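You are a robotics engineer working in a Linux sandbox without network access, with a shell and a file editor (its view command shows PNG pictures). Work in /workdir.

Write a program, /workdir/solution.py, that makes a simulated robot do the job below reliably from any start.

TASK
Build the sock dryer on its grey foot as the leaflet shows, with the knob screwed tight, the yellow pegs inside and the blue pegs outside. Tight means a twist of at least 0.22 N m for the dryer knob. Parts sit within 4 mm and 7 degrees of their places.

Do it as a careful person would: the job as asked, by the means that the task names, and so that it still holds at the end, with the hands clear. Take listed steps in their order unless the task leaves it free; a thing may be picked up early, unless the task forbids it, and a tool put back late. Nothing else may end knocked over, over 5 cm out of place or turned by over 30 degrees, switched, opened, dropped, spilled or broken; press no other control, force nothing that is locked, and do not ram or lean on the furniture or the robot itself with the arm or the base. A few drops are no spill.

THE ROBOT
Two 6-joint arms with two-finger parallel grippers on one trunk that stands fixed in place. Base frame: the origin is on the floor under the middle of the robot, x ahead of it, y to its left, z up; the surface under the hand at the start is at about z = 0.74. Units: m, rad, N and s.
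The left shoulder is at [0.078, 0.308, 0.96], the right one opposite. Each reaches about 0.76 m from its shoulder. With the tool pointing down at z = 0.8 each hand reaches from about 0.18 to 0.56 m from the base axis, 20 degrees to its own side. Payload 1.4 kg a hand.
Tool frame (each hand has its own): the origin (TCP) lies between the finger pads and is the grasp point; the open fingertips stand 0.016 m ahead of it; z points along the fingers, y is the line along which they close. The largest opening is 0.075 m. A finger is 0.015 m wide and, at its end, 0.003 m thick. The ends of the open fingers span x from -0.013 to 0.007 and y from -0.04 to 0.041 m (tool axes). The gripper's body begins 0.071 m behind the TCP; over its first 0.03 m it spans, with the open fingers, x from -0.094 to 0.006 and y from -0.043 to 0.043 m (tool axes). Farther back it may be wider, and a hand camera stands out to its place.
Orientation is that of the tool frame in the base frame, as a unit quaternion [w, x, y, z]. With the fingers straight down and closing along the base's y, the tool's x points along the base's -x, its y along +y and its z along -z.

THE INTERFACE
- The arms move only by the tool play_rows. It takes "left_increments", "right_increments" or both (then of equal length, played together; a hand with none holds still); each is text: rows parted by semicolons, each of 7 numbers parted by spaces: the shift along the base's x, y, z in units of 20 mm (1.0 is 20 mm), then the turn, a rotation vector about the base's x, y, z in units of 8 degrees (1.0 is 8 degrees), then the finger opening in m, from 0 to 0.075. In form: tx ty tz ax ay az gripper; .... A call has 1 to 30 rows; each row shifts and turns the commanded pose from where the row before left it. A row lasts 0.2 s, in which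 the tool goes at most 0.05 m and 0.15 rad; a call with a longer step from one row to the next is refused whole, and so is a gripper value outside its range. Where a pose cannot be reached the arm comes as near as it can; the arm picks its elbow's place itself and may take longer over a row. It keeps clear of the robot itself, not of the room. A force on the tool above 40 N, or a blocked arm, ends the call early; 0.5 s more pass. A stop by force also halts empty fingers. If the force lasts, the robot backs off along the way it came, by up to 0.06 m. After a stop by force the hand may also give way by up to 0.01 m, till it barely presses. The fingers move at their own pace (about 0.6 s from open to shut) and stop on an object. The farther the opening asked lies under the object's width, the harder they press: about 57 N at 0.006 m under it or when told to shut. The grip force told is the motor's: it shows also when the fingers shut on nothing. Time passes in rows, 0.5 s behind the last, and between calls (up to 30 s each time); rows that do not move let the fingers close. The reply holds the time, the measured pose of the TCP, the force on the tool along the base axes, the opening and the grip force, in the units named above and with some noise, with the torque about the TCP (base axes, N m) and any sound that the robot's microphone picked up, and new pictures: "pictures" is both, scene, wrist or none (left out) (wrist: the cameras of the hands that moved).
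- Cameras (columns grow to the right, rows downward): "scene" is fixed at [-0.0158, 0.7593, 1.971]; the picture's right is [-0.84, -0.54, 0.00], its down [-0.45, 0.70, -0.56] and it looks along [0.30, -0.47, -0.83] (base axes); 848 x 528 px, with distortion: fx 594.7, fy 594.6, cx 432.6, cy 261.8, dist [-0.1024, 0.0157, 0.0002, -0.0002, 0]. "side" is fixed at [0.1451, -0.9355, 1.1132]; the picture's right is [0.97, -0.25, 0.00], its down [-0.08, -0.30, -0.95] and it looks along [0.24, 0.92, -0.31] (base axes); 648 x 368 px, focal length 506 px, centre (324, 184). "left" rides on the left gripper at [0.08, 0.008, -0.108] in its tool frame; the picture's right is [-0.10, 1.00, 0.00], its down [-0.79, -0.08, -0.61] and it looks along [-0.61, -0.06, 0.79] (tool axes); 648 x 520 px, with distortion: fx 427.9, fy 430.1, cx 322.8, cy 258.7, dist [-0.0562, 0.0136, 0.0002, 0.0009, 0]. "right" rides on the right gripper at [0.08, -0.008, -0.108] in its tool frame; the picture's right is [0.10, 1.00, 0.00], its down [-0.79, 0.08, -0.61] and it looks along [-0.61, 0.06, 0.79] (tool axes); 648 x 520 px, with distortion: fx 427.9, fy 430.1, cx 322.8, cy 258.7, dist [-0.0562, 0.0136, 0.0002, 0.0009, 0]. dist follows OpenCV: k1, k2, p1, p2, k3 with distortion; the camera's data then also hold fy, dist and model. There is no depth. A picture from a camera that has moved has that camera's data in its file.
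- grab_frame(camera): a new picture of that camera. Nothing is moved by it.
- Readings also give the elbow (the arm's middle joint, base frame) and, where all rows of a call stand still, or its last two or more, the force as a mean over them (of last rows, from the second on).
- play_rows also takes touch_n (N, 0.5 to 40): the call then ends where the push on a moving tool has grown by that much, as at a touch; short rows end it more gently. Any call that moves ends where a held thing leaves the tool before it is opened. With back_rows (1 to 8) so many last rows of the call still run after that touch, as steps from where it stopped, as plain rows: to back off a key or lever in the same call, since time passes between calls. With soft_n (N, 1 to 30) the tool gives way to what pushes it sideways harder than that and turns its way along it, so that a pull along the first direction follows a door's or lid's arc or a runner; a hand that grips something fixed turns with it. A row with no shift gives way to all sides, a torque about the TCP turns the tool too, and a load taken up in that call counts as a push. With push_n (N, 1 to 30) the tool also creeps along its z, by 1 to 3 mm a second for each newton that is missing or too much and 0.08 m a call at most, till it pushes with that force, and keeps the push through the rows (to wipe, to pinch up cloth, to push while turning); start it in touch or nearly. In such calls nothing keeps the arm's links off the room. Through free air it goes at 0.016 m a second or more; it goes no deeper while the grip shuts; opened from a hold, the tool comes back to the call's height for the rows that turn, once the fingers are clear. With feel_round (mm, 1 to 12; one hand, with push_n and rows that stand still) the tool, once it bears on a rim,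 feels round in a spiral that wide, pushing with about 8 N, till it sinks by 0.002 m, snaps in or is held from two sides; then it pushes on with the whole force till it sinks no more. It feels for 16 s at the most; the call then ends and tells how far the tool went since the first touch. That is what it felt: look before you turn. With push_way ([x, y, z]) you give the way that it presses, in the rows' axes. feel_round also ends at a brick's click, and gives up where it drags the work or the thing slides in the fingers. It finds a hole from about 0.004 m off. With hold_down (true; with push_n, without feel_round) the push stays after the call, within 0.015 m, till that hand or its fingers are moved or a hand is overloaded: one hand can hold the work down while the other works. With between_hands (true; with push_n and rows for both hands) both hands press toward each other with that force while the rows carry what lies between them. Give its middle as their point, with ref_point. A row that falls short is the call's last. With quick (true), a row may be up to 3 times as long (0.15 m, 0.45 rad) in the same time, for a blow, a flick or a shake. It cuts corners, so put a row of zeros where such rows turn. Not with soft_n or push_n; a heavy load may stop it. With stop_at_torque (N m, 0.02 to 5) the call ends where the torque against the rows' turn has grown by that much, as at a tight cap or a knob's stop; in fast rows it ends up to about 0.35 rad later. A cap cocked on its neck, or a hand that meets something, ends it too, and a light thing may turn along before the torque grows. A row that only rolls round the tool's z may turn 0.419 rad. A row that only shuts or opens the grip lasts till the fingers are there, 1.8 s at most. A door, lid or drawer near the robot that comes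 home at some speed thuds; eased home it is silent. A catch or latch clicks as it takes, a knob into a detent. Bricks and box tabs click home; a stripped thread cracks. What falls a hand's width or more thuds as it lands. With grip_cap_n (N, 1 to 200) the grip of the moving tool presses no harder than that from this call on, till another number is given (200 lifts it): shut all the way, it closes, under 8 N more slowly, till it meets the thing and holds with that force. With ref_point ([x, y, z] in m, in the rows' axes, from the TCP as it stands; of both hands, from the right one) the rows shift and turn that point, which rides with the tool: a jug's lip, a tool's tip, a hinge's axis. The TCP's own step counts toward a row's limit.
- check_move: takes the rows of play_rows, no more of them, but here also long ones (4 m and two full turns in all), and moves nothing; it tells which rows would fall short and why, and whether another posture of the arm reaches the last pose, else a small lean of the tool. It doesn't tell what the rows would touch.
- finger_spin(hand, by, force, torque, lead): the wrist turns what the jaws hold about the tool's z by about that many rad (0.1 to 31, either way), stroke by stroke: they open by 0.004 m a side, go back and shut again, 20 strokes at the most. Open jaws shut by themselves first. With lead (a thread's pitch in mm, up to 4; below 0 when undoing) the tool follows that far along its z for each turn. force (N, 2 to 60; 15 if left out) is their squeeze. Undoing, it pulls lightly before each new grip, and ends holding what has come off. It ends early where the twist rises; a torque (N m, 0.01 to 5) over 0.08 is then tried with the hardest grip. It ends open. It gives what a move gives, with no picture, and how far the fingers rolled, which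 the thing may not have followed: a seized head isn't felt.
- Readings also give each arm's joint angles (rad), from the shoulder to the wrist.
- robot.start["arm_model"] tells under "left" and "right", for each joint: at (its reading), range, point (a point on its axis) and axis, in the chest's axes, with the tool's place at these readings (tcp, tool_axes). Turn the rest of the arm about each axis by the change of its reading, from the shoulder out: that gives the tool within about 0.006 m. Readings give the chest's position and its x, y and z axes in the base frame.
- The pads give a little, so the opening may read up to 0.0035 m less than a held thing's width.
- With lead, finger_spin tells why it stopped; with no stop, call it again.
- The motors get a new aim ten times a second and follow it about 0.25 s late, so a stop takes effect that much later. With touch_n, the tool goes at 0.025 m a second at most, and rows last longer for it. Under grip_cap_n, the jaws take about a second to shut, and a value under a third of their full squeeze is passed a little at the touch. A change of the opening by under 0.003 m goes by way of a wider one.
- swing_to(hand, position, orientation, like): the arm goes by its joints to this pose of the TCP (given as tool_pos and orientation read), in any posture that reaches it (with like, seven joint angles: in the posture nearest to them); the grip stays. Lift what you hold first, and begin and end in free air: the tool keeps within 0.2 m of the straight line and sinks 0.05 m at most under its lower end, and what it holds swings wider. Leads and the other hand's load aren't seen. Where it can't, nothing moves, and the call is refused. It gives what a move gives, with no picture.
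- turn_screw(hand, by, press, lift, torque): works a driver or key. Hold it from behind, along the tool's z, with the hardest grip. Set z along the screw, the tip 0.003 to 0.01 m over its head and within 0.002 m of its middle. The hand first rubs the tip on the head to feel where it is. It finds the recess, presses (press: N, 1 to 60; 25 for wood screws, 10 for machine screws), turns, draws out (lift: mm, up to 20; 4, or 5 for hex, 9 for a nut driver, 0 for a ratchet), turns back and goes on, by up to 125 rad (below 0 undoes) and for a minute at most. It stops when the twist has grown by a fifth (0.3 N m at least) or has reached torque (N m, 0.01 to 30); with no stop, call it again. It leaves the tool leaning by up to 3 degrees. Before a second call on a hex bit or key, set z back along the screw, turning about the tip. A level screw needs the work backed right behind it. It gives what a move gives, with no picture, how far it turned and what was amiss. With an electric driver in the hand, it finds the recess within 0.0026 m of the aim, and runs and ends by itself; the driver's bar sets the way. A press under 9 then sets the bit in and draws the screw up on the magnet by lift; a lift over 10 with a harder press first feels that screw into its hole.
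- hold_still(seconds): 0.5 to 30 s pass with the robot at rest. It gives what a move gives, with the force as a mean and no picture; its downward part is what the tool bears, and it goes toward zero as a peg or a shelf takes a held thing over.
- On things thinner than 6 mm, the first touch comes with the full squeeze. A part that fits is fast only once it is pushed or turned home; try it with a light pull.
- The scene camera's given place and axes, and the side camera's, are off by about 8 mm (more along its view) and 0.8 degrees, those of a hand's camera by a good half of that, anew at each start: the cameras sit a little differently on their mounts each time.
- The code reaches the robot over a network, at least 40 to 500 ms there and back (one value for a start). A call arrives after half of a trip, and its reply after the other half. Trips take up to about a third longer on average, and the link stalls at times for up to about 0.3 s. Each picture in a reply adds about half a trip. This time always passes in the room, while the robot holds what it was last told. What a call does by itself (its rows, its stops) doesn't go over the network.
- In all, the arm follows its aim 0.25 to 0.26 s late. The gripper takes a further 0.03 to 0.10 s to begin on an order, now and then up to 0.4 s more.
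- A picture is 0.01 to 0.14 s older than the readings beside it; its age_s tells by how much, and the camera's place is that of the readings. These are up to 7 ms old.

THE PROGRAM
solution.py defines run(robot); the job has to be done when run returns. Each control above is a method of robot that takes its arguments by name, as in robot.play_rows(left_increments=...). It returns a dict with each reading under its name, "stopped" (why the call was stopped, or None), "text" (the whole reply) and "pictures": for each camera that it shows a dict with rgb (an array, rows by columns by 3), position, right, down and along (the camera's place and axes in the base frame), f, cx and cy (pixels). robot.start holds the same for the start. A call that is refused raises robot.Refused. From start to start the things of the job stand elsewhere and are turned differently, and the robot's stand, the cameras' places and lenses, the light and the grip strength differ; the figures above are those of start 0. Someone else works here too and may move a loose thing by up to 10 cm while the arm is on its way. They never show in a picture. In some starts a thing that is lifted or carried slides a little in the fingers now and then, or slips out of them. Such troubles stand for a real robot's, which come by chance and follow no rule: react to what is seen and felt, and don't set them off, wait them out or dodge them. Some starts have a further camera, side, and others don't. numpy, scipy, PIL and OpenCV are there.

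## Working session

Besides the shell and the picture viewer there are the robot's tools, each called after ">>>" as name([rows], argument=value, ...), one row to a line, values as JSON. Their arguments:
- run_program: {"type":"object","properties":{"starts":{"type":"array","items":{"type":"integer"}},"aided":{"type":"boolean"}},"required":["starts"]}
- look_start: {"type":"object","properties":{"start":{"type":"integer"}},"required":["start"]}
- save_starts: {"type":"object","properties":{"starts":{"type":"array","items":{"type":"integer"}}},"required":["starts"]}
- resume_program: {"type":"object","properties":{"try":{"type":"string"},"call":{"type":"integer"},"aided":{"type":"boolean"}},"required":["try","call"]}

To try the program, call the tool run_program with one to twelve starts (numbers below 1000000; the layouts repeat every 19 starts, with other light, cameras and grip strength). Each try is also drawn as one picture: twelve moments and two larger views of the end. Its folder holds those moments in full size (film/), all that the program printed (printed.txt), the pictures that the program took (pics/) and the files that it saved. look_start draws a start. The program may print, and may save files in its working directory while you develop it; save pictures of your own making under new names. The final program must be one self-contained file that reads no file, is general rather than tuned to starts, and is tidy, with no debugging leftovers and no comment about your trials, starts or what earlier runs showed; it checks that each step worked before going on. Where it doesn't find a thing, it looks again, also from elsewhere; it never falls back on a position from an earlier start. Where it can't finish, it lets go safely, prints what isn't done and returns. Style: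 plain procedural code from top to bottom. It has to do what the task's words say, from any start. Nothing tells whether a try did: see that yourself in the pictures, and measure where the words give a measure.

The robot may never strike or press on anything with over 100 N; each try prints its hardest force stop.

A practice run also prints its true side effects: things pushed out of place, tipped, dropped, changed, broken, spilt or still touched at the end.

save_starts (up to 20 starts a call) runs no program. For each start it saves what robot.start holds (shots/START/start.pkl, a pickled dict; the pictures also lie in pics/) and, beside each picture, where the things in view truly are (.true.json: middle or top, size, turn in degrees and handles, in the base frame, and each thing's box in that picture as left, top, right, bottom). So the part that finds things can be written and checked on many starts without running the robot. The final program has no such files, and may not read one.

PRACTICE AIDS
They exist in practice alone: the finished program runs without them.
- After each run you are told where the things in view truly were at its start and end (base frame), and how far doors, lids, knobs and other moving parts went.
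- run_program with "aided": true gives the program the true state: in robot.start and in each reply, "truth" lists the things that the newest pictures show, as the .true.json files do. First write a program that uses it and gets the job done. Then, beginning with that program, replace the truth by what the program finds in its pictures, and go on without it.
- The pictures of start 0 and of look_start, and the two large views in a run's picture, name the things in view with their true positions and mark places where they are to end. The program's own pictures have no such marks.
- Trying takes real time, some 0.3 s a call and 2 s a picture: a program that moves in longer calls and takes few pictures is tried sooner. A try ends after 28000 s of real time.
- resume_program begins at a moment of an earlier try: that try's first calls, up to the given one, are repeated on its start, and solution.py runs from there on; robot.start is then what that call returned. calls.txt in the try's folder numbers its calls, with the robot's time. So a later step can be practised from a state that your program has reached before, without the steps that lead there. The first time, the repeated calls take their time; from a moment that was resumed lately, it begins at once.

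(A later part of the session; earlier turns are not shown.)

```bash
cd /workdir && sed -n 330,600p src/70_handle.py
```

```text
    return off_place(HANDS[hand]['holds'], on, seat)[2]


def poise(hand, goal):
    """Brings the held thing's tip to rest at the goal."""
    H = HANDS[hand]
    tip = carry(H['grasp'], FITS[PARTS[H['holds']]['kind']][1])
    slide_to(hand, goal, 0.006)
    settle(hand, goal, 0.55 * MM + 0.003 * norm(tip), tip, 4)


def goes_in(hand, on, seat):
    """Aims the held thing a little way into its place; the soft arm gives way if it doesn't go in."""
    name = HANDS[hand]['holds']
    height = FITS[PARTS[name]['kind']][0] - FIRST_DEPTH[PARTS[name]['kind']]
    if off_place(name, on, seat)[2] > height + 0.0035:
        work(hand, on, seat, [(height, NONE, NONE, NONE)])
    off = off_place(name, on, seat)
    return off[2] < height + 0.0035 and norm(off[:2]) < 0.012


def peck(hand, on, seat):
    """Lowers the held thing straight onto its place; tells whether it goes in."""
    poise(hand, over_place(hand, on, seat, FITS[PARTS[HANDS[hand]['holds']]['kind']][0] + 0.003))
    print('\n  peck', HANDS[hand]['holds'], hand[0], (off_place(HANDS[hand]['holds'], on, seat) / MM).round(1), end='')  # DEBUG
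    return goes_in(hand, on, seat)


def draw_in(hand, on, seat, mouth, way):
    """A blunt thing goes in edge first: it is tilted, drawn over the mouth till it catches, and set upright."""
    tilt = EDGE_FIRST[PARTS[HANDS[hand]['holds']]['kind']] * np.cross(UP, way)
    poise(hand, over_place(hand, on, seat, mouth + 0.003, -0.0045 * way, tilt))
    print('\n  draw', HANDS[hand]['holds'], hand[0], (off_place(HANDS[hand]['holds'], on, seat) / MM).round(1), end='')  # DEBUG
    work(hand, on, seat, [(mouth - 0.001, -0.0045 * way, tilt, -0.6 * UP), (mouth - 0.001, -0.004 * way, tilt, way - 0.6 * UP),
                          (mouth - 0.002, 0.005 * way, tilt, 2 * way - 0.6 * UP)], 0.0015)
    return work(hand, on, seat, [(mouth - 0.002, 0.003 * way, tilt, way - 2 * UP), (mouth - 0.004, 0.002 * way, 0.5 * tilt, 0.5 * way - 2.5 * UP),
                                 (mouth - 0.006, NONE, NONE, -2.5 * UP)])


def sway(hand, on, seat, height, down, sideways, tilt, twisting):
    """Bears down on the held thing while pushing and tilting it all round and turning it to and fro."""
    angles = np.linspace(0, 4 * np.pi, 25)
    ways = np.sqrt(np.sin(angles / 4).clip(0))[:, None] * turn(2, angles)[:, :3, 0]
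    print('\n  sway', down, end='')  # DEBUG
    return work(hand, on, seat, [(height, NONE, tilt * np.cross(UP, way) + UP * twisting * norm(way) * np.sin(1.5 * angle), sideways * way - down * UP)
                                 for angle, way in zip(angles, ways)], 0.007)


def enter_place(hand, on, seat, attempt):
    """One attempt to get the held thing's tip into its place."""
    if peck(hand, on, seat):
        return True
    name = HANDS[hand]['holds']
    kind = PARTS[name]['kind']
    mouth = max(off_place(name, on, seat)[2], FITS[kind][0] - 0.0025)
    if kind in EDGE_FIRST and (kind != 'post' or attempt % 2):
        way = (PARTS[on]['T'] @ seat @ turn(2, np.pi / 2 + attempt * (np.pi if kind in HEADS else 2.4)))[:3, 0]
        draw_in(hand, on, seat, mouth, way)
        if goes_in(hand, on, seat):
            return True
    sway(hand, on, seat, off_place(name, on, seat)[2] - 0.001, 2, 1.1 if kind == 'post' else 1.6, 0, 3 * DEG)
    return goes_in(hand, on, seat)


def push_home(hand, on, seat):
    """Pushes a thing that has entered its place straight down and rocks it on where it sticks; tells whether it is home."""
    name = HANDS[hand]['holds']
    depth = FITS[PARTS[name]['kind']][0]
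    set_pose(on, shift((PARTS[on]['T'] @ seat)[:3, :3] @ (off_place(name, on, seat) * [0.7, 0.7, 0])) @ PARTS[on]['T'])
    print('\n  push', end='')  # DEBUG
    height = work(hand, on, seat, [(0, NONE, NONE, -1.5 * UP)], 0.004)
    for force in (3, 3, 4, 4, 6, 8):
        before = height
        if height > 0.0012:
            height = sway(hand, on, seat, max(height - 0.006, -0.001), force, 0.4, 2 * DEG, 1.5 * DEG)
        if height < 0.004 or before - height < 0.001:
            relax(hand)
            align(hand, on, take_picture(hand))
            *aside, height = off_place(name, on, seat)
            print('  home', (off_place(name, on, seat) / MM).round(1))  # DEBUG
            if height < (0.0045 if name in FALL_HOME else 0.0028):
                return True
            if height > depth - 0.012 and (norm(aside) > 0.004 or force > 3):
                return False
    return name in FALL_HOME and height < 0.012


def put_in(hand, on, seat):
    """Brings the held thing over its place, lines it up by sight and lowers it till it is home."""
    H = HANDS[hand]
    name = H['holds']
    depth, tip, _ = FITS[PARTS[name]['kind']]
    mouth = carry(seat, UP * depth + tip)
    set_pose(on, shift(carry(PARTS[on]['T'], mouth)) @ turn(2, heading(PARTS[on]['T'])) @ shift(-mouth))
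    PARTS[name]['homes'][1:] = [(on, PARTS[on]['T'] @ seat, seat)]
    STATE.update(doubt=FIRST_DOUBT, last_sight=NONE)
    travel(hand, over_place(hand, on, seat, depth + HOVER))
    if name == 'dish':
        see_held(take_picture(hand))
    elif not line_up(hand, on, seat, False):
        find_dryer()
        raise Trouble('the place of the %s is not where it was' % name)
    H['place'], free_sag = (on, seat), H['sag']
    for attempt in range(5):
        if slack(joints_for(hand, over_place(hand, on, seat, depth + 0.005))) < 0.04:
            raise Trouble('the %s has shifted in the fingers' % name)
        if name != 'dish':
            slide_to(hand, over_place(hand, on, seat, depth + 0.005), 0.006)
            line_up(hand, on, seat, attempt % 3 == 2)
        if catch_thread(hand, on, seat) if name == 'knob' else enter_place(hand, on, seat, attempt) and push_home(hand, on, seat):
            return
        H['sag'] = free_sag
        draw_out(hand, on, seat)
    H['place'] = None
    find_dryer()
    raise Trouble('the %s does not go in' % name)


def draw_out(hand, on, seat):
    """Lifts the held thing clear of its place; it is rocked meanwhile, so that it doesn't take the dryer along."""
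    name = HANDS[hand]['holds']
    depth = FITS[PARTS[name]['kind']][0]
    for _ in range(4):
        height = off_place(name, on, seat)[2]
        if height < depth + 0.004:
            heights = np.linspace(height, depth + 0.009, int((depth + 0.009 - height) / 0.002) + 2)[1:]
            print('\n  out', end='')  # DEBUG
            work(hand, on, seat, [(h, NONE, 1.5 * DEG * (h < depth) * turn(2, k)[:3, 0], NONE) for k, h in enumerate(heights)], 0.007)


def seen_height(pic, name):
    """How far over its place the picture puts a fitted thing; infinite if it doesn't show both."""
    part = PARTS[name]
    on, seat = part['place']
    under = observe(pic, on, [0.004] * 3 + [0.02, 0.02, 0.05])
    if under['match'] < 0.55 or under['count'] < 18:
        print('    check', name, 'unseen')  # DEBUG
        return np.inf
    place = under['T'] @ seat
    play = 0.05 if part['kind'] == 'arm' else 0.02
    found = track(pic, part['model'], place, [0.0007, 0.0007, 0.006, play, play, 0.05], 0.006, [name], place[:3, 3])
    print('    check', name, '%d %d' % (under['match'] * 100, found['match'] * 100), (error_about(place[:3, 3], found['T'], place)[:3] * 1e3).round(1))  # DEBUG
    return (inv(place) @ found['T'])[2, 3] if found['match'] + found['score'] > 1 else np.inf


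def lowest_seen(pic, name, enough):
    """The least height over its place that pictures give for a fitted thing; it looks from new sides till that is low enough."""
    names = [name, PARTS[name]['on']]
    points = np.vstack([carry(PARTS[n]['T'], PARTS[n]['model']['edges'][::5, :3]) for n in names])
    far = 0.4 if name in FALL_HOME else 0.3
    height = seen_height(pic, name)
    for _ in range(3):
        if height > enough:
            last = unit((middle_of(PARTS[name]) - pic['T'][:3, 3]) * [1, 1, 0])
            pic = picture_of(points, far - 0.1, far, names, liking=lambda sight: -np.abs(sight[:, 2] + 0.6) - 0.6 * np.abs(sight @ last))
            height = min(height, seen_height(pic, name))
    return height


def with_fitted(name):
    """The drawing of a thing with all that is fitted on it, and their names."""
    others = [(*with_fitted(other), part['place'][1]) for other, part in PARTS.items() if part['state'] == 'fitted' and part['on'] == name]
    model = HEADS.get(PARTS[name]['kind'], PARTS[name]['model'])
    return joined(model, [(other, seat) for other, _, seat in others]), [name] + [n for _, names, _ in others for n in names]


def find_dryer():
    """Finds the dryer anew by its uppermost parts; gives the picture. Each arm has some play of its own."""
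    root = 'hub' if fitted('hub') else 'post' if fitted('post') else 'foot'
    model, names = with_fitted(root)
    T, pic = find_again(model, names, 0.5 - 0.04 * len(fitted('arm')))
    before = shift(PARTS[root]['T'][:3, 3]) @ turn(2, heading(PARTS[root]['T']))
    if norm((T - before)[:2, 3]) > 0.008 or root == 'foot':
        note('foot', T @ inv(before) @ PARTS['foot']['T'], [])
    set_pose(root, T)
    for name in names[1:]:
        on, seat = PARTS[name]['place']
        set_pose(name, PARTS[on]['T'] @ seat)
    for name in fitted('arm'):
        found = track(pic, with_fitted(name)[0], PARTS[name]['T'], [0.005] * 3 + [0.03, 0.03, 0.06], 0.008, names)
        if found['match'] > 0.55:
            set_pose(name, PARTS[name]['T'] @ turn(2, heading(inv(PARTS[name]['T']) @ found['T'])))
    return pic


# ---------------------------------------------------------------- the knob

TIGHT = 0.45   # as the motors read it: the 0.22 N m that is asked for, the joints' own friction and a reserve


def round_the_stud(hand, axis, grip, angles, height):
    """Joint angles with which the leaning hand goes clockwise round the stud."""
    return joints_for(hand, axis @ shift(UP * height) @ turn(2, -np.asarray(angles)) @ grip)


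def catch_thread(hand, on, seat):
    """Sets the knob on the stud and gives it its first stroke; tells whether it then sits there."""
    H = HANDS[hand]
    park(OTHER[hand])
    peck(hand, on, seat)
    follow({hand: round_the_stud(hand, PARTS[on]['T'] @ seat, inv(H['grasp']), np.linspace(0, STROKE, 24)[[*range(1, 24), 23]], 0)}, free=False)
    relax(hand)
    STATE['doubt'] = FIRST_DOUBT
    seen = line_up(hand, on, seat, False)
    off = off_place('knob', on, seat)
    print('  thread', (off / MM).round(1))  # DEBUG
    return seen and norm(off[:2]) < 0.002 and off[2] < 0.011


def twist_on_knob(hand, axis):
    """The twist against turning clockwise that the motors read."""
    reply = STATE['reply']
    return (reply[hand + '_torque'] + np.cross(tool(hand)[:3, 3] - axis[:3, 3], reply[hand + '_ft_force'])) @ axis[:3, 2]


def lean_on_knob(hand, axis, grip):
    """Leads the soft wrist farther and farther round till the twist is reached; gives the twist."""
    for lead in np.arange(0.06, 0.21, 0.015):
        turned = -heading(inv(axis) @ tool(hand) @ inv(grip))
        follow({hand: round_the_stud(hand, axis, grip, [turned + lead] * 3, -0.002)}, free=False)
        print('  lead %.2f %.1f %.2f' % (lead, turned / DEG, twist_on_knob(hand, axis)), STATE['reply'][hand + '_torque'], STATE['reply'][hand + '_ft_force'])  # DEBUG
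        if twist_on_knob(hand, axis) > TIGHT:
            break
    return twist_on_knob(hand, axis)


def tighten():
    """Turns the knob down stroke by stroke till it holds the twist."""
    table, knob = grips('knob'), PARTS['knob']
    some = np.nonzero(np.isfinite(table['placing']))[0]
    costs = {hand: placing_costs(hand, 'knob', table['pose'][some], table['width'][some] + 0.006, (table['cost'] + table['placing'])[some],
                                 [knob['T']])[:, 0] for hand in SIDE}
    hand = min(SIDE, key=lambda h: costs[h].min() + 0.5 * parked(h))
    if not np.isfinite(costs[hand].min()):
        raise Trouble('cannot reach the knob')
    grip, opening = table['pose'][some[costs[hand].argmin()]], table['width'][0] + 0.014
    park(OTHER[hand])
    set_opening(hand, opening)
    travel(hand, knob['T'] @ grip @ shift(-UP * STANDOFF))
    found = observe(take_picture(hand), 'hub', [0.004] * 3 + [0.015, 0.015, 0.06])
    if found['match'] < 0.5:
        find_dryer()
        raise Trouble('cannot see the hub')
    set_pose('hub', shift(found['T'][:3, 3]) @ turn(2, heading(found['T'])))
    axis, twists = knob['T'], [0]
    slide_to(hand, axis @ shift(UP * 0.003) @ grip, free=False)
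    for _ in range(30):
        fingers(hand, 0)
        if HANDS[hand]['width'] < 0.033:
            lose('knob')
            raise Trouble('the knob has left the stud')
        path = round_the_stud(hand, axis, grip, np.linspace(0, STROKE, 22)[[*range(1, 22), 21]], -0.003)
        if follow({hand: path}, free=False, stop_at_torque=0.3):
            twists.append(lean_on_knob(hand, axis, grip))
        turned = -heading(inv(axis) @ tool(hand) @ inv(grip))
        print('  stroke %d %.2f' % (turned / DEG, twist_on_knob(hand, axis)), ((inv(axis) @ tool(hand) @ inv(grip))[:3, 3] / MM).round(1), HANDS[hand]['width'])  # DEBUG
        relax(hand, opening)
        if twists[-1] > TIGHT or sum(twist > 0.75 * TIGHT for twist in twists) >= 3:
            break
        follow({hand: paced(hand, round_the_stud(hand, axis, grip, np.linspace(turned, 0, 12), 0.002))})
    slide_to(hand, tool(hand) @ shift(-UP * STANDOFF))
    height = lowest_seen(take_picture(hand), 'knob', 0.0035)
    find_dryer()
    if max(twists) < 0.75 * TIGHT or height > 0.0035:
        raise Trouble('the knob is not tight yet')
    knob['twist'] = max(twists)
```

```bash
cd /workdir && cat src/80_job.py x_dev.py
```

```text
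# ---------------------------------------------------------------- making room

BEST_SITE = np.array([0.295, 0.025])
DRYER_ROOM = make_model(TEAL, [MODELS['dish']['edges'][:, :14]], [(0, 0, 119, 0, 18, 33), (0, 0, 70, 0, 0, 18), (0, 0, 12, 0, 33, 232)])
DRYER_BLOCKS = np.vstack([DRYER_ROOM['blocks'], np.array([0, 0, 121, 0, 215, 225]) * MM])
SMALL = ('arm', 'hub', 'knob')


def way_gap(name, sites):
    """For each site, the gap between a thing and the foot on its way there, and between it and the dish there."""
    foot, part = PARTS['foot']['T'][:3, 3], PARTS[name]
    ways = shift(foot + np.linspace(0, 1, 9)[:, None, None] * (sites - foot))
    gaps = gap_to(load_balls('foot', ways), part['model'], part['T'])
    balls = stuffing(DRYER_ROOM)
    return np.where(gaps[1:].min(0) < gaps[0] - 0.001, gaps[1:].min(0), 0.05), gap_to((sites[:, None] + balls[:, :3], balls[:, 3]), part['model'], part['T'])


def choose_site():
    """Where the dryer is built: both hands must reach its top, and the dish needs room."""
    sites = np.mgrid[0.29:0.4:0.01, -0.04:0.14:0.01, TABLE:TABLE + 0.5].reshape(3, -1).T
    costs = norm((sites[:, :2] - BEST_SITE) * [60, 30])
    for name, part in PARTS.items():
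        if name != 'foot' and part['on'] is None:
            way, room = way_gap(name, sites)
            if part['kind'] in SMALL:
                costs += 0.5 * ((way < 0.012) | (room < 0.022))
            else:
                costs += 400 * np.maximum(0.012 - way, 0) + (name != 'dish') * 400 * np.maximum(0.014 - room, 0)
    return sites[costs.argmin()]


def with_dryer(site):
    return np.vstack([ROOM, DRYER_BLOCKS + [site[0], site[1], 0, 0, TABLE, TABLE]])


def within_reach(name, room):
    costs = grips(PARTS[name]['kind'])['firm']
    return any((np.isfinite(taking_costs(hand, name, PARTS[name]['T'], costs, room=room))).sum() > 3 for hand in SIDE)


def free_spots(name, pose, turning):
    """Poses like this one on free spots of the table, well clear of the dryer and of the foot's way; the best first."""
    part, site, random = PARTS[name], STATE['site'], STATE['random']
    centres, radii = load_balls(name, pose)
    places = random.uniform([0.26, -0.48, 0], [0.55, 0.5, 0], (900, 3)) + UP * (TABLE - (centres[:, 2] - radii).min())
    spots = shift(places) @ turn(2, random.normal(0, turning, len(places))) @ shift(carry(pose, part['model']['middle']) * [-1, -1, 0]) @ pose
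    balls = load_balls(name, spots)
    gap = np.min([clearance(balls, [name], ROOM[1:]), gap_to(balls, DRYER_ROOM, shift(site))] +
                 [gap_to(balls, MODELS['foot'], shift(p)) for p in np.linspace(PARTS['foot']['T'][:3, 3], site, 5)], 0)
    liking = 4 * norm((places - middle_of(part))[:, :2]) + 3 * np.maximum(places[:, 0] - 0.42, 0) + 60 * (0.05 - gap) + 9 * (gap < 0.02)
    return spots[np.argsort(liking)[:min((gap > 0.02).sum(), 50)]]


def move_aside(name):
    """Lays a small part on a free spot."""
    part, table = PARTS[name], grips(PARTS[name]['kind'])
    spots = free_spots(name, part['T'], 1.2)
    best = (np.inf, None, None, None)
    for hand in SIDE:
        costs = taking_costs(hand, name, part['T'], table['cost'] + part['failed'])
        for rank, spot in enumerate(spots):
            if costs.min() + 0.03 * rank < best[0]:
                total = taking_costs(hand, name, spot, costs, 60, with_dryer(STATE['site'])) + 0.03 * rank
                best = min(best, (total.min(), hand, total.argmin(), spot), key=lambda b: b[0])
    _, hand, number, spot = best
    if hand is None:
        raise Trouble('no way to move the ' + name)
    print('aside', name, hand, '%.1f' % _)  # DEBUG
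    take_up(hand, name, number)
    set_down(hand, spot)


def set_down(hand, spot):
    H = HANDS[hand]
    name = H['holds']
    travel(hand, shift(UP * 0.035) @ spot @ inv(H['grasp']))
    slide_to(hand, shift(UP * 0.006) @ spot @ inv(H['grasp']))
    press(hand, [shift(-UP * 0.003) @ spot @ inv(H['grasp'])], [NONE])
    let_go(hand, 'loose', back=STANDOFF)
    PARTS[name]['failed'] = 0
    note(name, spot, [])
    locate(take_picture(hand), name)


def put_away(hand):
    """Lays down what a hand holds: in a pose in which it rests, or else as it is held."""
    H = HANDS[hand]
    part = PARTS[H['holds']]
    rests = (AS_LAID_OUT.get(part['kind'], []) + FALLEN.get(part['kind'], []))[::4]
    for poses in (rests, [part['T']]):
        spots = np.array([T for on, T, _ in part['homes'] if on is None] + [T for pose in poses for T in free_spots(H['holds'], pose, 3)] + [EYE])
        at = spots @ inv(H['grasp'])
        costs = stance_costs(hand, np.stack([at, at @ shift(-UP * STANDOFF), shift(UP * 0.04) @ at], 1), np.full(len(at), H['held_width'] + 0.01),
                             4 * norm(spots[:, :3, 3] - part['T'][:3, 3]), [H['holds']])
        if np.isfinite(costs.min()):
            return set_down(hand, spots[costs.argmin()])
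    raise Trouble('no place to lay the %s down' % H['holds'])


def slide_foot(site):
    """The foot is too heavy to lift; it is drawn over the table by its boss, and turned square to the robot."""
    table, start = grips('foot'), PARTS['foot']['T']
    goal = shift(site) @ turn(2, heading(start) - wrap(heading(start), np.pi / 2))
    best = (np.inf, None, None)
    for hand in SIDE:
        costs = table['cost'] + table['placing'] + 0.2 * (hand == 'right') + PARTS['foot']['failed']
        for share in (0, 0.5, 1):
            costs = taking_costs(hand, 'foot', blend(start, goal, share), costs, 600)
        best = min(best, (costs.min(), hand, costs.argmin()), key=lambda b: b[0])
    _, hand, number = best
    if hand is None:
        raise Trouble('cannot reach the foot')
    take(hand, 'foot', number)
    target = goal @ inv(HANDS[hand]['grasp'])
    if gap_to_other_hand(hand, gripper_balls(target, OPEN)) < 0.045:
        park(OTHER[hand])
    upright, lead = tool(hand), lead_for(hand, UP * 6.0, middle_of(PARTS['foot']))
    for _ in range(40):
        now = error_about(upright[:3, 3], tool(hand), upright) * [1, 1, 0, 0, 0, 1]
        miss = error_about(upright[:3, 3], target, upright) * [1, 1, 0, 0, 0, 1] - now
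        if norm(miss[:3]) < 0.0055 and abs(miss[5]) < 3 * DEG or norm(STATE['reply'][hand + '_ft_force']) > 26:
            break
        share = min(1, 0.016 / (norm(miss[:3]) + 1e-9), 0.2 / (abs(miss[5]) + 1e-9))
        step = shift(upright[:3, 3]) @ delta(now + share * miss) @ shift(-upright[:3, 3]) @ upright
        aims = np.linspace(HANDS[hand]['q'], joints_for(hand, step), 4)[[1, 2, 3, 3]] + lead
        if send({hand: links(hand, aims)[3]}):
            break
        lead = aims[-1] - HANDS[hand]['q']
    let_go(hand, 'loose', back=STANDOFF)
    T = PARTS['foot']['T']
    note('foot', shift([*T[:2, 3], TABLE]) @ turn(2, heading(T)), [])
    set_opening(hand, OPEN)
    locate(look(hand), 'foot')


def make_room():
    """One move toward a clear site with the foot on it."""
    if holder():
        return put_away(holder())
    if missing():
        search([], STATE['lost_at'])
    if 'foot' not in PARTS:
        raise Trouble('cannot find the foot')
    site, foot = STATE.setdefault('site', choose_site()), PARTS['foot']['T']
    placed = norm(foot[:3, 3] - site) < 0.012 and abs(wrap(heading(foot), np.pi / 2)) < 7 * DEG
    small = [name for name, part in PARTS.items() if part['kind'] in SMALL]
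    for name in small:
        way, room = way_gap(name, (foot[:3, 3] if placed else site)[None])
        if way[0] < 0.012 or room[0] < (0.012 if placed else 0.022):
            return move_aside(name)
    if not placed:
        return slide_foot(site)
    for name in small:
        if not PARTS[name].get('reach_checked'):
            PARTS[name]['reach_checked'] = True
            if not within_reach(name, with_dryer(site)) and within_reach(name, ROOM):
                return move_aside(name)
    STATE['room_made'] = True


# ---------------------------------------------------------------- the job

ORDER = ('dish', 'post', 'hub', 'arm', 'knob', 'yellow', 'blue')


def holder():
    return next((hand for hand in SIDE if HANDS[hand]['holds']), None)


def fetch(kind):
    """Takes up the part of this kind that is easiest to fit."""
    loose = [name for name in names_of(kind) if PARTS[name]['state'] == 'loose']
    if not loose:
        search([], STATE['lost_at'])
        raise Trouble('no %s at hand' % kind)
    goals = goals_for(kind)
    cost, hand, number, _, name = min([(*plan_direct(name, goals), name) for name in loose], key=lambda p: p[0])
    for other in loose if cost > 3.5 else []:
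        cost, hand, number, name = min((cost, hand, number, name), (*plan_hand_over(other, goals), other), key=lambda p: p[0])
        if np.isfinite(cost):
            break
    if hand is None:
        return move_aside(loose[STATE['random'].integers(len(loose))])
    print('take', name, hand, '%.1f' % cost)  # DEBUG
    take_up(hand, name, number)


def check_seat(pic, name):
    """Makes sure by sight that a part which has been let go sits in its place."""
    part = PARTS[name]
    allowed = 0.012 if name == 'knob' else 0.0035 if part['kind'] in HEADS else 0.0055
    height = lowest_seen(pic, name, allowed)
    if np.isinf(height):
        lose(name)
        find_dryer()
        look_for(name, part)
        raise Trouble('the %s was not seen in its place' % name)
    if height > allowed:
        part.update(state='loose', T=part['T'] @ shift(UP * height))
        raise Trouble('the %s is not home' % name)


def fit_one(kind):
    """Fits one more part of this kind, going on from whatever a hand holds."""
    if holder() and PARTS[HANDS[holder()]['holds']]['kind'] != kind:
        return put_away(holder())
    if not holder():
        return fetch(kind)
    hand = holder()
    place = choose_place(hand)
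    if place is None:
        hand = hand_over(hand, goals_for(kind))
        place = choose_place(hand)
    if place is None:
        raise Trouble('cannot reach the place of the ' + kind)
    on, seat = place
    name = HANDS[hand]['holds']
    put_in(hand, on, seat)
    PARTS[name]['place'] = place
    let_go(hand, 'fitted', on)
    set_pose(name, PARTS[on]['T'] @ seat)
    check_seat(take_picture(hand), name)


def inspect():
    """A last look at the finished dryer; a peg that has left its place is fitted again."""
    pic = find_dryer()
    for name in fitted('yellow') + fitted('blue'):
        check_seat(pic, name)
    for hand in SIDE:
        park(hand)
    STATE['inspected'] = True


# ---------------------------------------------------------------- when something goes wrong

def back_off(hand):
    """Draws a hand out of a tight place: a held thing goes up, empty fingers open a little and go back."""
    H = HANDS[hand]
    place, H['place'] = H['place'], None
    if H['holds'] and place:
        draw_out(hand, *place)
    if not H['holds'] and H['opening'] == 0 and H['width'] > 0.004:
        relax(hand, H['width'] + 0.01)
    for _ in range(3):
        ways = [shift(UP * 0.025) @ tool(hand)] + [tool(hand) @ shift(-UP * 0.03)] * (not H['holds'])
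        ways = [T for T in ways if slack(joints_for(hand, T)) > 0]
        if ways and clearance(present_balls(hand, H['q'])) < 0.006:
            slide_to(hand, max(ways, key=lambda T: clearance(gripper_balls(T, H['width']))), 0.008, free=False)


def look_for(name, part):
    """Looks for a part that has left the fingers, first in the holes that it came from or was going to."""
    for on, T, seat in part['homes']:
        if on in PARTS and norm(carry(T, part['model']['middle']) - STATE['lost_at']) < 0.09:
            T = T if seat is None else PARTS[on]['T'] @ seat
            pic = picture_of(carry(T, part['model']['edges'][::3, :3]), 0.2, 0.32, [on])
            found = track(pic, part['model'], T, [0.004] * 3 + [0.03] * 3, 0.01)
            if found['score'] > 0.6 and found['count'] > 15:
                add_part(name, part['kind'], found['T'], on)
                PARTS[name]['homes'] = part['homes']
                if seat is not None:
                    PARTS[name].update(place=(on, seat), state='fitted')
                    if lowest_seen(pic, name, 0.0035) > (0.012 if name == 'knob' else 0.0035):
                        PARTS[name]['state'] = 'loose'
                return
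    search([], STATE['lost_at'])


def recover(troubles):
    """After a trouble: the hands back off, what is lost is looked for, and a grip that keeps failing is given up."""
    slipped = [(hand, H['holds'], PARTS[H['holds']]) for hand, H in HANDS.items() if has_slipped(hand)]
    for hand, name, _ in slipped:
        HANDS[hand]['holds'] = None
        lose(name)
    for hand in SIDE:
        back_off(hand)
    for _, name, part in slipped:
        look_for(name, part)
    for hand in free_hands() if troubles > 1 else []:
        park(hand)
    if holder() and troubles % 4 == 0:
        put_away(holder())


def attempt_to(action, *arguments, tries=1):
    """Runs an action till it goes through; tells whether it did."""
    for _ in range(tries):
        try:
            action(*arguments)
            return True
        except Exception as trouble:
            print('trying again:', trouble)
            if not isinstance(trouble, Trouble): print(traceback.format_exc())  # DEBUG
    return False


def lower_and_open(hand):
    """The last resort for a held thing: it goes straight down till it touches something, and is let go there."""
    fall = (load_balls(HANDS[hand]['holds'], PARTS[HANDS[hand]['holds']]['T'])[0][:, 2] - TABLE).min()
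    follow({hand: straight(hand, shift(-UP * fall) @ tool(hand))[1:]}, free=False, touch_n=6)
    let_go(hand, 'loose')


def withdraw():
    """Leaves both hands empty and clear of everything."""
    attempt_to(recover, 1, tries=2)
    for hand in SIDE:
        if HANDS[hand]['holds']:
            attempt_to(lambda: HANDS[hand]['holds'] and put_away(hand), tries=3) or attempt_to(lower_and_open, hand)
    for hand in [*SIDE, *SIDE]:
        attempt_to(park, hand)


# ---------------------------------------------------------------- the whole job

def open_steps():
    """The steps of the leaflet that are still open, in their order: name, function, arguments."""
    steps = [] if STATE.get('room_made') else [('the foot', make_room)]
    for kind in ORDER:
        steps += [('%s %d' % (kind, k + 1), fit_one, kind) for k in range(len(fitted(kind)), WANTED[kind])]
        if kind == 'knob' and 'twist' not in PARTS.get('knob', {}):
            steps.append(('tightening the knob', tighten))
    return steps + ([] if STATE.get('inspected') else [('the last look', inspect)])


def build():
    """Works on the open steps in their order, till none is left or one of them keeps failing."""
    rounds, troubles = {}, {}
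    while open_steps():
        name, *step = open_steps()[0]
        rounds[name] = rounds.get(name, 0) + 1
        if rounds[name] > 30 or troubles.get(name, 0) > 11:
            return
        if not attempt_to(*step):
            troubles[name] = troubles.get(name, 0) + 1
            attempt_to(recover, troubles[name], tries=3)


def run(robot):
    set_up(robot)
    if attempt_to(survey, robot):
        build()
    withdraw()
    left = [step[0] for step in open_steps()]
    print('Not done: ' + ', '.join(left) if left else 'The sock dryer is built.')
import pickle,time,os,traceback,builtins
STOP=None
MAXCALLS=1400
VERBOSE=False
np.set_printoptions(precision=1,suppress=True,linewidth=200)
_TXT=open('texts.txt','w',buffering=1);_LOG=open('log.txt','w',buffering=1);_N=[0];_P=[0];_CUR={}
def print(*a,end='\n'):
    builtins.print(*a,end=end,file=_LOG)
    if a and str(a[0]).startswith('trying again'): _CUR['tr']=_CUR.get('tr',0)+1;builtins.print('  @%d'%_N[0],file=_LOG)
def say(*a): builtins.print(*a);print(*a)
class _Robot:
    def __init__(s,r): s.r=r;s.start=r.start;s.Refused=r.Refused
    def __getattr__(s,k):
        def f(**kw):
            _N[0]+=1;_CUR['n']=_CUR.get('n',0)+1
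            if _CUR['n']>MAXCALLS: raise SystemExit('too many calls')
            r=getattr(s.r,k)(**kw)
            builtins.print(_N[0],k,{a:(b.count(';')+1 if 'incr' in a else b) for a,b in kw.items()},r.get('text','')[:1500].replace('\n',' | '),file=_TXT)
            if 'out of reach' in r.get('text',''): print('  [%d %s]'%(_N[0],r['text'].split('out of reach')[1].split('\n')[0][36:]))
            if r.get('stopped'): print('  [%d stopped: %s]'%(_N[0],r['stopped']))
            for key in r:
                if 'sound' in key and r[key]: print('  [%d %s]'%(_N[0],r[key]))
            if r.get('truth'): _CUR['truth']=r['truth']
            return r
        return f
def _overlay():
    p=_CUR.pop('pic',None)
    if p is None: return
    pickle.dump(dict(pic={a:b for a,b in p.items() if a not in('layers','drawn','rgb','fits','snap')},fits=p.pop('fits',{}),snap=p.pop('snap',None)),open('f%04d.pkl'%p['n'],'wb'))
    im=cv2.resize((255*(p['rgb'][...,::-1]/255.)**0.75).astype(np.uint8),None,fx=2,fy=2,interpolation=cv2.INTER_CUBIC);t=''
    for key,(uv,cr,sc) in p.pop('drawn',{}).items():
        t+=' %s%d'%(key,sc*100)
        for u,c in zip(uv,cr): cv2.circle(im,tuple((((u+.5)*2-.5)*16).astype(int)),16,(0,200,255) if c else (0,0,255),-1,cv2.LINE_AA,4)
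    im=im[::-1,::-1].copy();cv2.putText(im,'%d'%p['n']+t,(4,30),0,1,(0,255,255),2);cv2.imwrite('o%04d.jpg'%p['n'],im,[1,88])
_take=take_picture;_fit=fit;_OPEN=[]
def take_picture(hand,pic=None):
    while len(_OPEN)>1: _CUR['pic']=_OPEN.pop(0);_overlay()
    p=_take(hand,pic);p['n']=_N[0];_OPEN.append(p);_P[0]+=1
    p['snap']=({h:{a:b for a,b in v.items() if a not in('lens','prior')} for h,v in HANDS.items()},{n:dict(v,model=None,failed=0) for n,v in PARTS.items()})
    return p
def fit(pic,model,guess,axes,doubt,covers,start=None,spans=(6,4,3,2,2)):
    f=_fit(pic,model,guess,axes,doubt,covers,start,spans)
    if f['count'] and any(pic is p for p in _OPEN):
        key=next((k for k,m in list(MODELS.items())+list(HEADS.items()) if np.array_equal(m['blocks'],model['blocks'])),'f')[:3]+('' if len(model['blocks'])!=2 or model['colour']!=PLAIN else '%d'%(carry(guess,model['middle'])[:2].sum()*25%10))
        _,_,uv,_,cr=outline(pic,model,f['T'],covers);old=pic.setdefault('fits',{}).get(key)
        if old is None or f['evidence']>old['evidence']:
            pic.setdefault('drawn',{})[key]=(uv,cr,f['match']);pic['fits'][key]=dict(T=f['T'],guess=guess,axes=axes,doubt=doubt,cov=covers,match=f['match'],score=f['score'],count=f['count'],evidence=f['evidence'],n=len(model['edges']))
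    return f
def checkpoint(k):
    S={a:b for a,b in STATE.items() if a not in('robot','aligned','reply')};H={h:dict(v,lens={a:b for a,b in v['lens'].items() if a not in('layers','drawn','fits','snap')}) for h,v in HANDS.items()}
    pickle.dump((k,_N[0],S,H,{n:dict(p,model=None) for n,p in PARTS.items()}),open('cp%d.pkl'%_N[0],'wb'));print('== step',k,'call',_N[0],'pics',_P[0],'cpu %.0f'%time.process_time())
_open=open_steps
def open_steps():
    s=_open();k=s[0][0] if s else 'end'
    if k!=_CUR.get('step') and 'lens' in HANDS['left']: _CUR['step']=k;checkpoint(k)
    if k==STOP: raise SystemExit('stop')
    return s
_run=run
def run(robot):
    try: _run(_Robot(robot))
    except BaseException as e:
        print(traceback.format_exc());say('ended:',repr(e)[:200])
    say('step',_CUR.get('step'),'calls',_N[0],'cpu %.0f'%time.process_time(),'troubles',_CUR.get('tr',0))
    while _OPEN: _CUR['pic']=_OPEN.pop(0);_overlay()
```

```bash
cd /workdir && ls runs | tail -15 && cat lg.py ov.py du.py t21.py dry.py | head -190
```

```text
018_start45
018_start46
018_start47
018_start5
019_start48
019_start49
019_start50
019_start51
019_start52
019_start53
019_start54
019_start55
019_start56
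019_start57
020_start0
"""compact log view: lg.py RUN [from-step-regex] [max lines] ; drops force vectors and align details"""
import sys,re
t=open('runs/%s/log.txt'%sys.argv[1]).read()
t=re.sub(r'Traceback.*?(?=\n\S*(Exit|Trouble|Error))','',t,flags=re.S) if '-t' not in sys.argv else t
if '-f' not in sys.argv: t=re.sub(r'\] \[[ \-\d.]*\d\. *\]',']',t)
if '-a' not in sys.argv: t=re.sub(r'(align \w \d+ \d+ n\d+) \[[^\]]*\]',r'\1',t);t=t.replace('align ','')
t=re.sub(r'\[ +','[',t);t=re.sub(r' +\]',']',t);t=re.sub(r'\s+',' ',t)
t=re.sub(r' ?(== step|T (?=tilt|plain)|trying again)',r'\n\1',t).replace('== step','#')
t=re.sub(r'(peck|draw) \w+ [lr]',r'\1',t);t=re.sub(r' pics \d+ cpu \d+','',t)
L=t.split('\n');a=[x for x in sys.argv[2:] if x[0]!='-']
i=next((k for k,l in enumerate(L) if re.search(a[0],l)),0) if a else 0
for l in L[i:i+(int(a[1]) if len(a)>1 else 999)]: print(l[:int(a[2]) if len(a)>2 else 700])
"""ov.py run n1 n2 ... [-s scale] [-c x0,y0,x1,y1] [-w cols]: contact sheet of overlays"""
import sys,cv2,numpy as np,glob,os
a=sys.argv[1:];o=dict(s='0.5',c='0,0,1296,1040',w='2')
for k in 'scw':
    if '-'+k in a: i=a.index('-'+k);o[k]=a[i+1];del a[i:i+2]
d=glob.glob('/workdir/runs/'+a[0]+'*')[0];F=sorted(glob.glob(d+'/o*.jpg'));N=[int(os.path.basename(f)[1:5]) for f in F];sel=[]
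for t in a[1:]:
    lo,hi=(t.split('-')*2)[:2];sel+=[f for f,n in zip(F,N) if int(lo)<=n<=int(hi)]
x0,y0,x1,y1=map(int,o['c'].split(','));s=float(o['s']);w=int(o['w']);I=[]
for f in sel:
    im=cv2.imread(f);c=im[y0:y1,x0:x1].copy();c[:36,:min(700,x1-x0)]=im[:36,:min(700,x1-x0)];I.append(cv2.resize(c,None,fx=s,fy=s,interpolation=cv2.INTER_AREA))
I+=[I[0]*0]*(-len(I)%w);cv2.imwrite('/workdir/v/a.png',np.vstack([np.hstack(I[k:k+w]) for k in range(0,len(I),w)]));print([os.path.basename(f) for f in sel])
from core import *
import core,pickle,os,time
np.set_printoptions(precision=2,suppress=True,linewidth=200)
if os.path.exists('/workdir/v/a.png'): os.remove('/workdir/v/a.png')
def rows(*R,out='v/a.png'):
    R=[np.hstack([np.pad(x,((0,max(y.shape[0] for y in r)-x.shape[0]),(0,0),(0,0))) for x in r]) for r in R];W=max(r.shape[1] for r in R)
    cv2.imwrite(out,np.vstack([np.pad(x,((0,0),(0,W-x.shape[1]),(0,0))) for x in R]))
def draw(p,items,sc=1,crop=None,text=''):
    im=cv2.resize((255*(p['rgb'][...,::-1]/255.)**0.75).astype(np.uint8),None,fx=sc,fy=sc,interpolation=cv2.INTER_CUBIC if sc>=1 else cv2.INTER_AREA);U=[]
    for m,T,cov in items:
        i,X,uv,nn,cr=outline(p,m,T,cov);U+=list(uv)
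        for u,c in zip(uv,cr): cv2.circle(im,tuple((((u+.5)*sc-.5)*16).astype(int)),12,(0,200,255) if c else (0,0,255),-1,cv2.LINE_AA,4)
    if crop:
        c=((np.min(U,0)+np.max(U,0))/2*sc).astype(int) if U else np.array(im.shape[1::-1])//2
        im=np.pad(im,((crop[1],)*2,(crop[0],)*2,(0,0)))[c[1]:c[1]+2*crop[1],c[0]:c[0]+2*crop[0]]
    im=im[::-1,::-1].copy();cv2.putText(im,text,(4,14),0,.5,(0,255,255),1);return im
class Fake: pass
def load_survey(s,run='009'):
    log=pickle.load(open(f'runs/{run}_start{s}/log.pkl','rb'));r=Fake();r.start=log[0];set_up(r)
    P=[take_picture(h,p) for r in log for h,p in r['pictures'].items() if h in SIDE]
    for p in P: p['other_tool']=shift([0,0,3])
    for h in SIDE:
        Ph=[p for p in P if p['hand']==h];learn_table_colour(h,Ph);learn_mount(h,Ph[:4])
    for p in P: place_camera(p)
    return P,log[0]['truth']
def truth_poses(t):
    """candidate poses for a truth entry"""
    n=t['name'].split();k=n[-1] if n[-1]!='peg' else n[0];B=shift(t['centre'])@turn(2,t['yaw']*DEG)
    mid=dict(foot=.026,dish=.013,post=.107,hub=.011,knob=.009,yellow=-.02,blue=-.02)
    if k!='arm': return k,[B@shift(-UP*mid[k])]
    o=shift([-.0475,0,.005])
    if t['tilt']>60: return k,[B@turn(0,s*np.pi/2)@o for s in(1,-1)]
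    return k,[B@turn(1,t['tilt']*DEG)@o]
STARTS=(19,23,24,26,28,30,33,36)
def restore(D):
    P,H,A=D;HANDS.update(H);PARTS.clear();PARTS.update(A);return P
def fitdims(fn,par,free,views,spans=(8,6,4,3,3,2,2,2),sd=3.):
    """views: list of dict(pic,T,doubt,cov); each view has own pose with prior about T"""
    par=dict(par);p0=dict(par)
    for v in views: v['x']=np.zeros(6)
    for span in spans:
        m=fn(**par);ms=[fn(**dict(par,**{k:par[k]+1e-3})) for k in free];H=np.eye(len(free))/sd**2;g=-np.array([par[k]-p0[k] for k in free])/sd**2;keep=[];res=[]
        for v in views:
            A=v.get('axes',shift(carry(v['T'],m['middle'])));pose=lambda x:A@delta(x)@inv(A)@v['T'];p=v['pic'];T=pose(v['x']);v['fit']=T
            r,X,uv,nn,cr=outline(p,m,T,v['cov'])
            if len(r)<12: continue
            off,tr,ins=nearest_edges(p,uv,nn,m['edges'][r,14].astype(int),cr,span);w=.5*tr*np.where(cr,.35,1)*(.4+.6*ins)/(1+(off/(.35*span))**2);res+=list(np.abs(off))
            Jp=np.array([((project(p,carry(inv(p['T'])@pose(v['x']+e),X))-uv)*nn).sum(1)/1e-6 for e in np.eye(6)*1e-6]).T;Jd=np.zeros((len(r),len(free)))
            for j,mj in enumerate(ms):
                r2,X2,uv2,_,_=outline(p,mj,T,v['cov']);_,a,b=np.intersect1d(r,r2,return_indices=True);Jd[a,j]=np.clip(((uv2[b]-uv[a])*nn[a]).sum(1)/1e-3,-9,9)
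            pr=np.diag(np.array(v['doubt'])**-2.);Hp=np.linalg.inv(Jp.T@(Jp*w[:,None])+pr);gp=Jp.T@(w*off)-pr@v['x'];B=Jp.T@(Jd*w[:,None])
            H+=Jd.T@(Jd*w[:,None])-B.T@Hp@B;g+=Jd.T@(w*off)-B.T@Hp@gp;keep.append((v,Hp,gp,B))
        d=np.linalg.solve(H,g)
        for j,k in enumerate(free): par[k]+=d[j]
        for v,Hp,gp,B in keep: v['x']=v['x']+Hp@(gp-B@d)
    print({k:round(float(v),2) for k,v in par.items()},'sd',np.sqrt(np.diag(np.linalg.inv(H))),'res %.2f'%np.median(res),len(keep))
    return par

def compare(truth):
    out=[]
    for t in truth:
        if 'peg' in t['name']: continue
        k,Ts=truth_poses(t);C=[(norm(error_about(middle_of(p),p['T'],T)[:3]),n,T) for n,p in PARTS.items() if p['kind']==k for T in Ts]
        if not C: out.append(k+':MISSING');continue
        C=[(d+.02*norm(twist(inv(T)@PARTS[n]['T'])[3:])*(k=='arm'),d,n,T) for d,n,T in C];_,d,n,T=min(C,key=lambda c:c[0]);r=twist(inv(T)@PARTS[n]['T'])[3:]
        a=norm(r) if k=='arm' else 0 if k=='dish' else abs(wrap(heading(PARTS[n]['T'])-heading(T),np.pi/2))
        out.append('%s:%.0f/%.0f%s'%(n,d*1000,a/DEG,'!!' if d>.013 or a>5*DEG else ''))
    return ' '.join(out)
import json
def layout(s):
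    r=Fake();r.start=pickle.load(open(f'shots/{s}/start.pkl','rb'));set_up(r);seen={}
    for f in('scene','side','left','right'):
        f=f'shots/{s}/pics/000_{f}.true.json'
        if os.path.exists(f):
            for t in json.load(open(f))['things']: seen[tuple(t['centre'])]=t
    pegs=[t for t in seen.values() if 'peg' in t['name']];c=np.mean([t['centre'] for t in pegs],0);n=0
    assert len(pegs)==8,(s,len(pegs))
    S=shift([c[0],c[1],TABLE])@turn(2,pegs[0]['yaw']*DEG);add_part('stand','stand',S)
    for k,(col,T) in enumerate(zip(STAND_PEGS,STAND_PLACES)): add_part(col+str(k),col,S@T,on='stand')
    for t in seen.values():
        if 'peg' in t['name']: continue
        k,Ts=truth_poses(t);name=k+str(n)*(k=='arm');n+=k=='arm';add_part(name,k,Ts[(s+n)%len(Ts)])
        if k=='post': add_part('block','block',Ts[0]@inv(POST_IN_BLOCK));PARTS['post']['on']='block'
    for h in SIDE: take_reading(h,joints(h,HOME[h]))
def seat_now(name,goal):
    on,seat=places_for(PARTS[name]['kind'])[goal];PARTS[name].update(T=PARTS[on]['T']@seat,on=on,state='fitted')
import glob,re
from PIL import Image
def load_cp(run,n):
    d=glob.glob('/workdir/runs/'+run+'*')[0];c=max(k for k in (int(os.path.basename(f)[2:-4]) for f in glob.glob(d+'/cp*.pkl')) if k<=n)
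    k,_,S,H,A=pickle.load(open(f'{d}/cp{c}.pkl','rb'));STATE.update(S);HANDS.update(H);PARTS.clear();PARTS.update({n:dict(p,model=MODELS[p['kind']]) for n,p in A.items()});return d
def load_call(run,n,cp=True):
    d=load_cp(run,n) if cp else glob.glob('/workdir/runs/'+run+'*')[0];L={int(l.split()[0]):l for l in open(d+'/texts.txt')}
    l=L[max(k for k in L if k<=n and 'tool_pos' in L[k])];r={}
    for f in l.split(' | '):
        m=re.search(r'((left|right)_[a-z_ ]+): (.*)',f)
        if m:
            try: r[m[1]]=eval(m[3])
            except: pass
    take_reply(r);h=re.search("'camera': '(\\w+)'",L[n])[1];off=min(L)-1
    G=[k for k in L if 'grab_frame' in L[k]];f=sorted(glob.glob(f'{d}/pics/*.png'),key=lambda f:int(os.path.basename(f).split('_')[0]))[G.index(n)-len(G)];p=json.load(open(f[:-3]+'json'));p['rgb']=np.array(Image.open(f))[...,:3]
    return take_picture(h,p)
def load_shot(run,n,restore=True):
    """picture n of a run with the state at that time, and its best fits"""
    d=glob.glob('/workdir/runs/'+run+'*')[0];D=pickle.load(open(f'{d}/f{n:04d}.pkl','rb'))
    if restore:
        load_cp(run,max(n,15));H,A=D['snap']
        for h in SIDE: HANDS[h].update(H[h])
        PARTS.clear();PARTS.update({k:dict(p,model=MODELS[p['kind']]) for k,p in A.items()})
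    G=[int(l.split()[0]) for l in open(d+'/texts.txt') if ' grab_frame ' in l[:20]]
    f=sorted(glob.glob(f'{d}/pics/*.png'),key=lambda f:int(os.path.basename(f).split('_')[0]))[G.index(n)-len(G)]
    return dict(D['pic'],rgb=np.array(Image.open(f))[...,:3]),D['fits']
from dry import *
import io,contextlib
np.set_printoptions(precision=1)
for s in map(int,sys.argv[1:]):
    b=start(s);t0=time.process_time();out=io.StringIO();res='ok'
    try:
        with contextlib.redirect_stdout(out):
            k='';core.build();res='ok' if not core.open_steps() else 'OPEN '+core.open_steps()[0][0]
    except BaseException as e:
        res='FAIL %s %r'%(k,e)
        if not isinstance(e,Trouble): traceback.print_exc()
        pickle.dump((HANDS,PARTS),open('v/fail%d.pkl'%s,'wb'))
    L=[l for l in out.getvalue().splitlines() if not l.startswith('  ')]
    open("v/dry%d.txt"%s,"w").write(out.getvalue())
    print(s,res,'calls',b.n,'rows',b.rows,'pics',b.pics,'cpu %.0f'%(time.process_time()-t0),STATE.get('site',np.zeros(2))[:2]*1000,'|'.join(l.replace('take ','').replace('trying again','!!').replace(' left ',' L').replace(' right ',' R') for l in L),flush=True)
"""kinematic dry run: no vision, no contact"""
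import sys,time,traceback,pickle,core
from du import *
import du
class Bot:
    Refused=RuntimeError
    def __init__(s): s.T={h:HOME[h].copy() for h in SIDE};s.w={h:OPEN for h in SIDE};s.n=0;s.rows=0;s.pics=0;s.low=9
    def reply(s):
        from scipy.spatial.transform import Rotation as R
        r=dict(stopped=None,text='')
        for h in SIDE:
            q=R.from_matrix(s.T[h][:3,:3]).as_quat();r.update({h+'_tool_pos':s.T[h][:3,3].copy(),h+'_orientation':np.r_[q[3],q[:3]],h+'_gripper_width':s.w[h],h+'_ft_force':np.zeros(3),h+'_torque':np.zeros(3),h+'_finger_force':50})
        return r
    def play_rows(s,**k):
        s.n+=1
        if s.n>2500: raise SystemExit('calls')
        for h in SIDE:
            if h+'_increments' in k:
                for row in k[h+'_increments'].split(';'):
                    row=np.array(row.split(),float);T=s.T[h];s.rows+=1
                    N=delta(np.r_[0,0,0,row[3:6]*8*DEG])@T;N[:3,3]=T[:3,3]+.02*row[:3];s.T[h]=N
                    s.w[h]=row[6] if row[6]>0 else WIDTH.get(h,0)
                assert np.isfinite(joints(h,s.T[h])).all(),'unreachable aim'
        return dict(s.reply(),stopped='torque' if 'stop_at_torque' in k and s.n%3==0 or 'stop_at_torque' in k and s.n%7==0 else None)
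WIDTH={}
def start(s):
    du.layout(s);b=Bot();STATE['robot']=b;core.STICTION[:]=1e-9
    st=pickle.load(open(f'shots/{s}/start.pkl','rb'))
    for h in SIDE: HANDS[h].update(sent=HOME[h].copy(),sag=np.zeros(6),lens=st['pictures'][h])
    take_reply(b.reply())
    extra=pickle.load(open('extra.pkl','rb')).get(s,{}) if os.path.exists('extra.pkl') else {}
    for k,T in extra.items(): add_part(k,k,T)
    if 'knob' not in PARTS:
        P=shift(np.random.default_rng(s).uniform([.25,-.1,TABLE],[.55,.4,TABLE+1e-9],(99,3)));add_part('knob','knob',P[0]);PARTS['knob']['T']=P[np.argmax(clearance(load_balls('knob',P),['knob'],ROOM[1:])>.03)]
    for a in names_of('arm'):
        if 'rack' not in PARTS and PARTS[a]['T'][2,2]>.995: add_part('rack','rack',shift([*middle_of(PARTS[a])[:2],TABLE])@turn(2,heading(PARTS[a]['T'])+np.pi/2))
    return b
def fake_picture(h,pic=None):
    STATE['robot'].pics+=1
```

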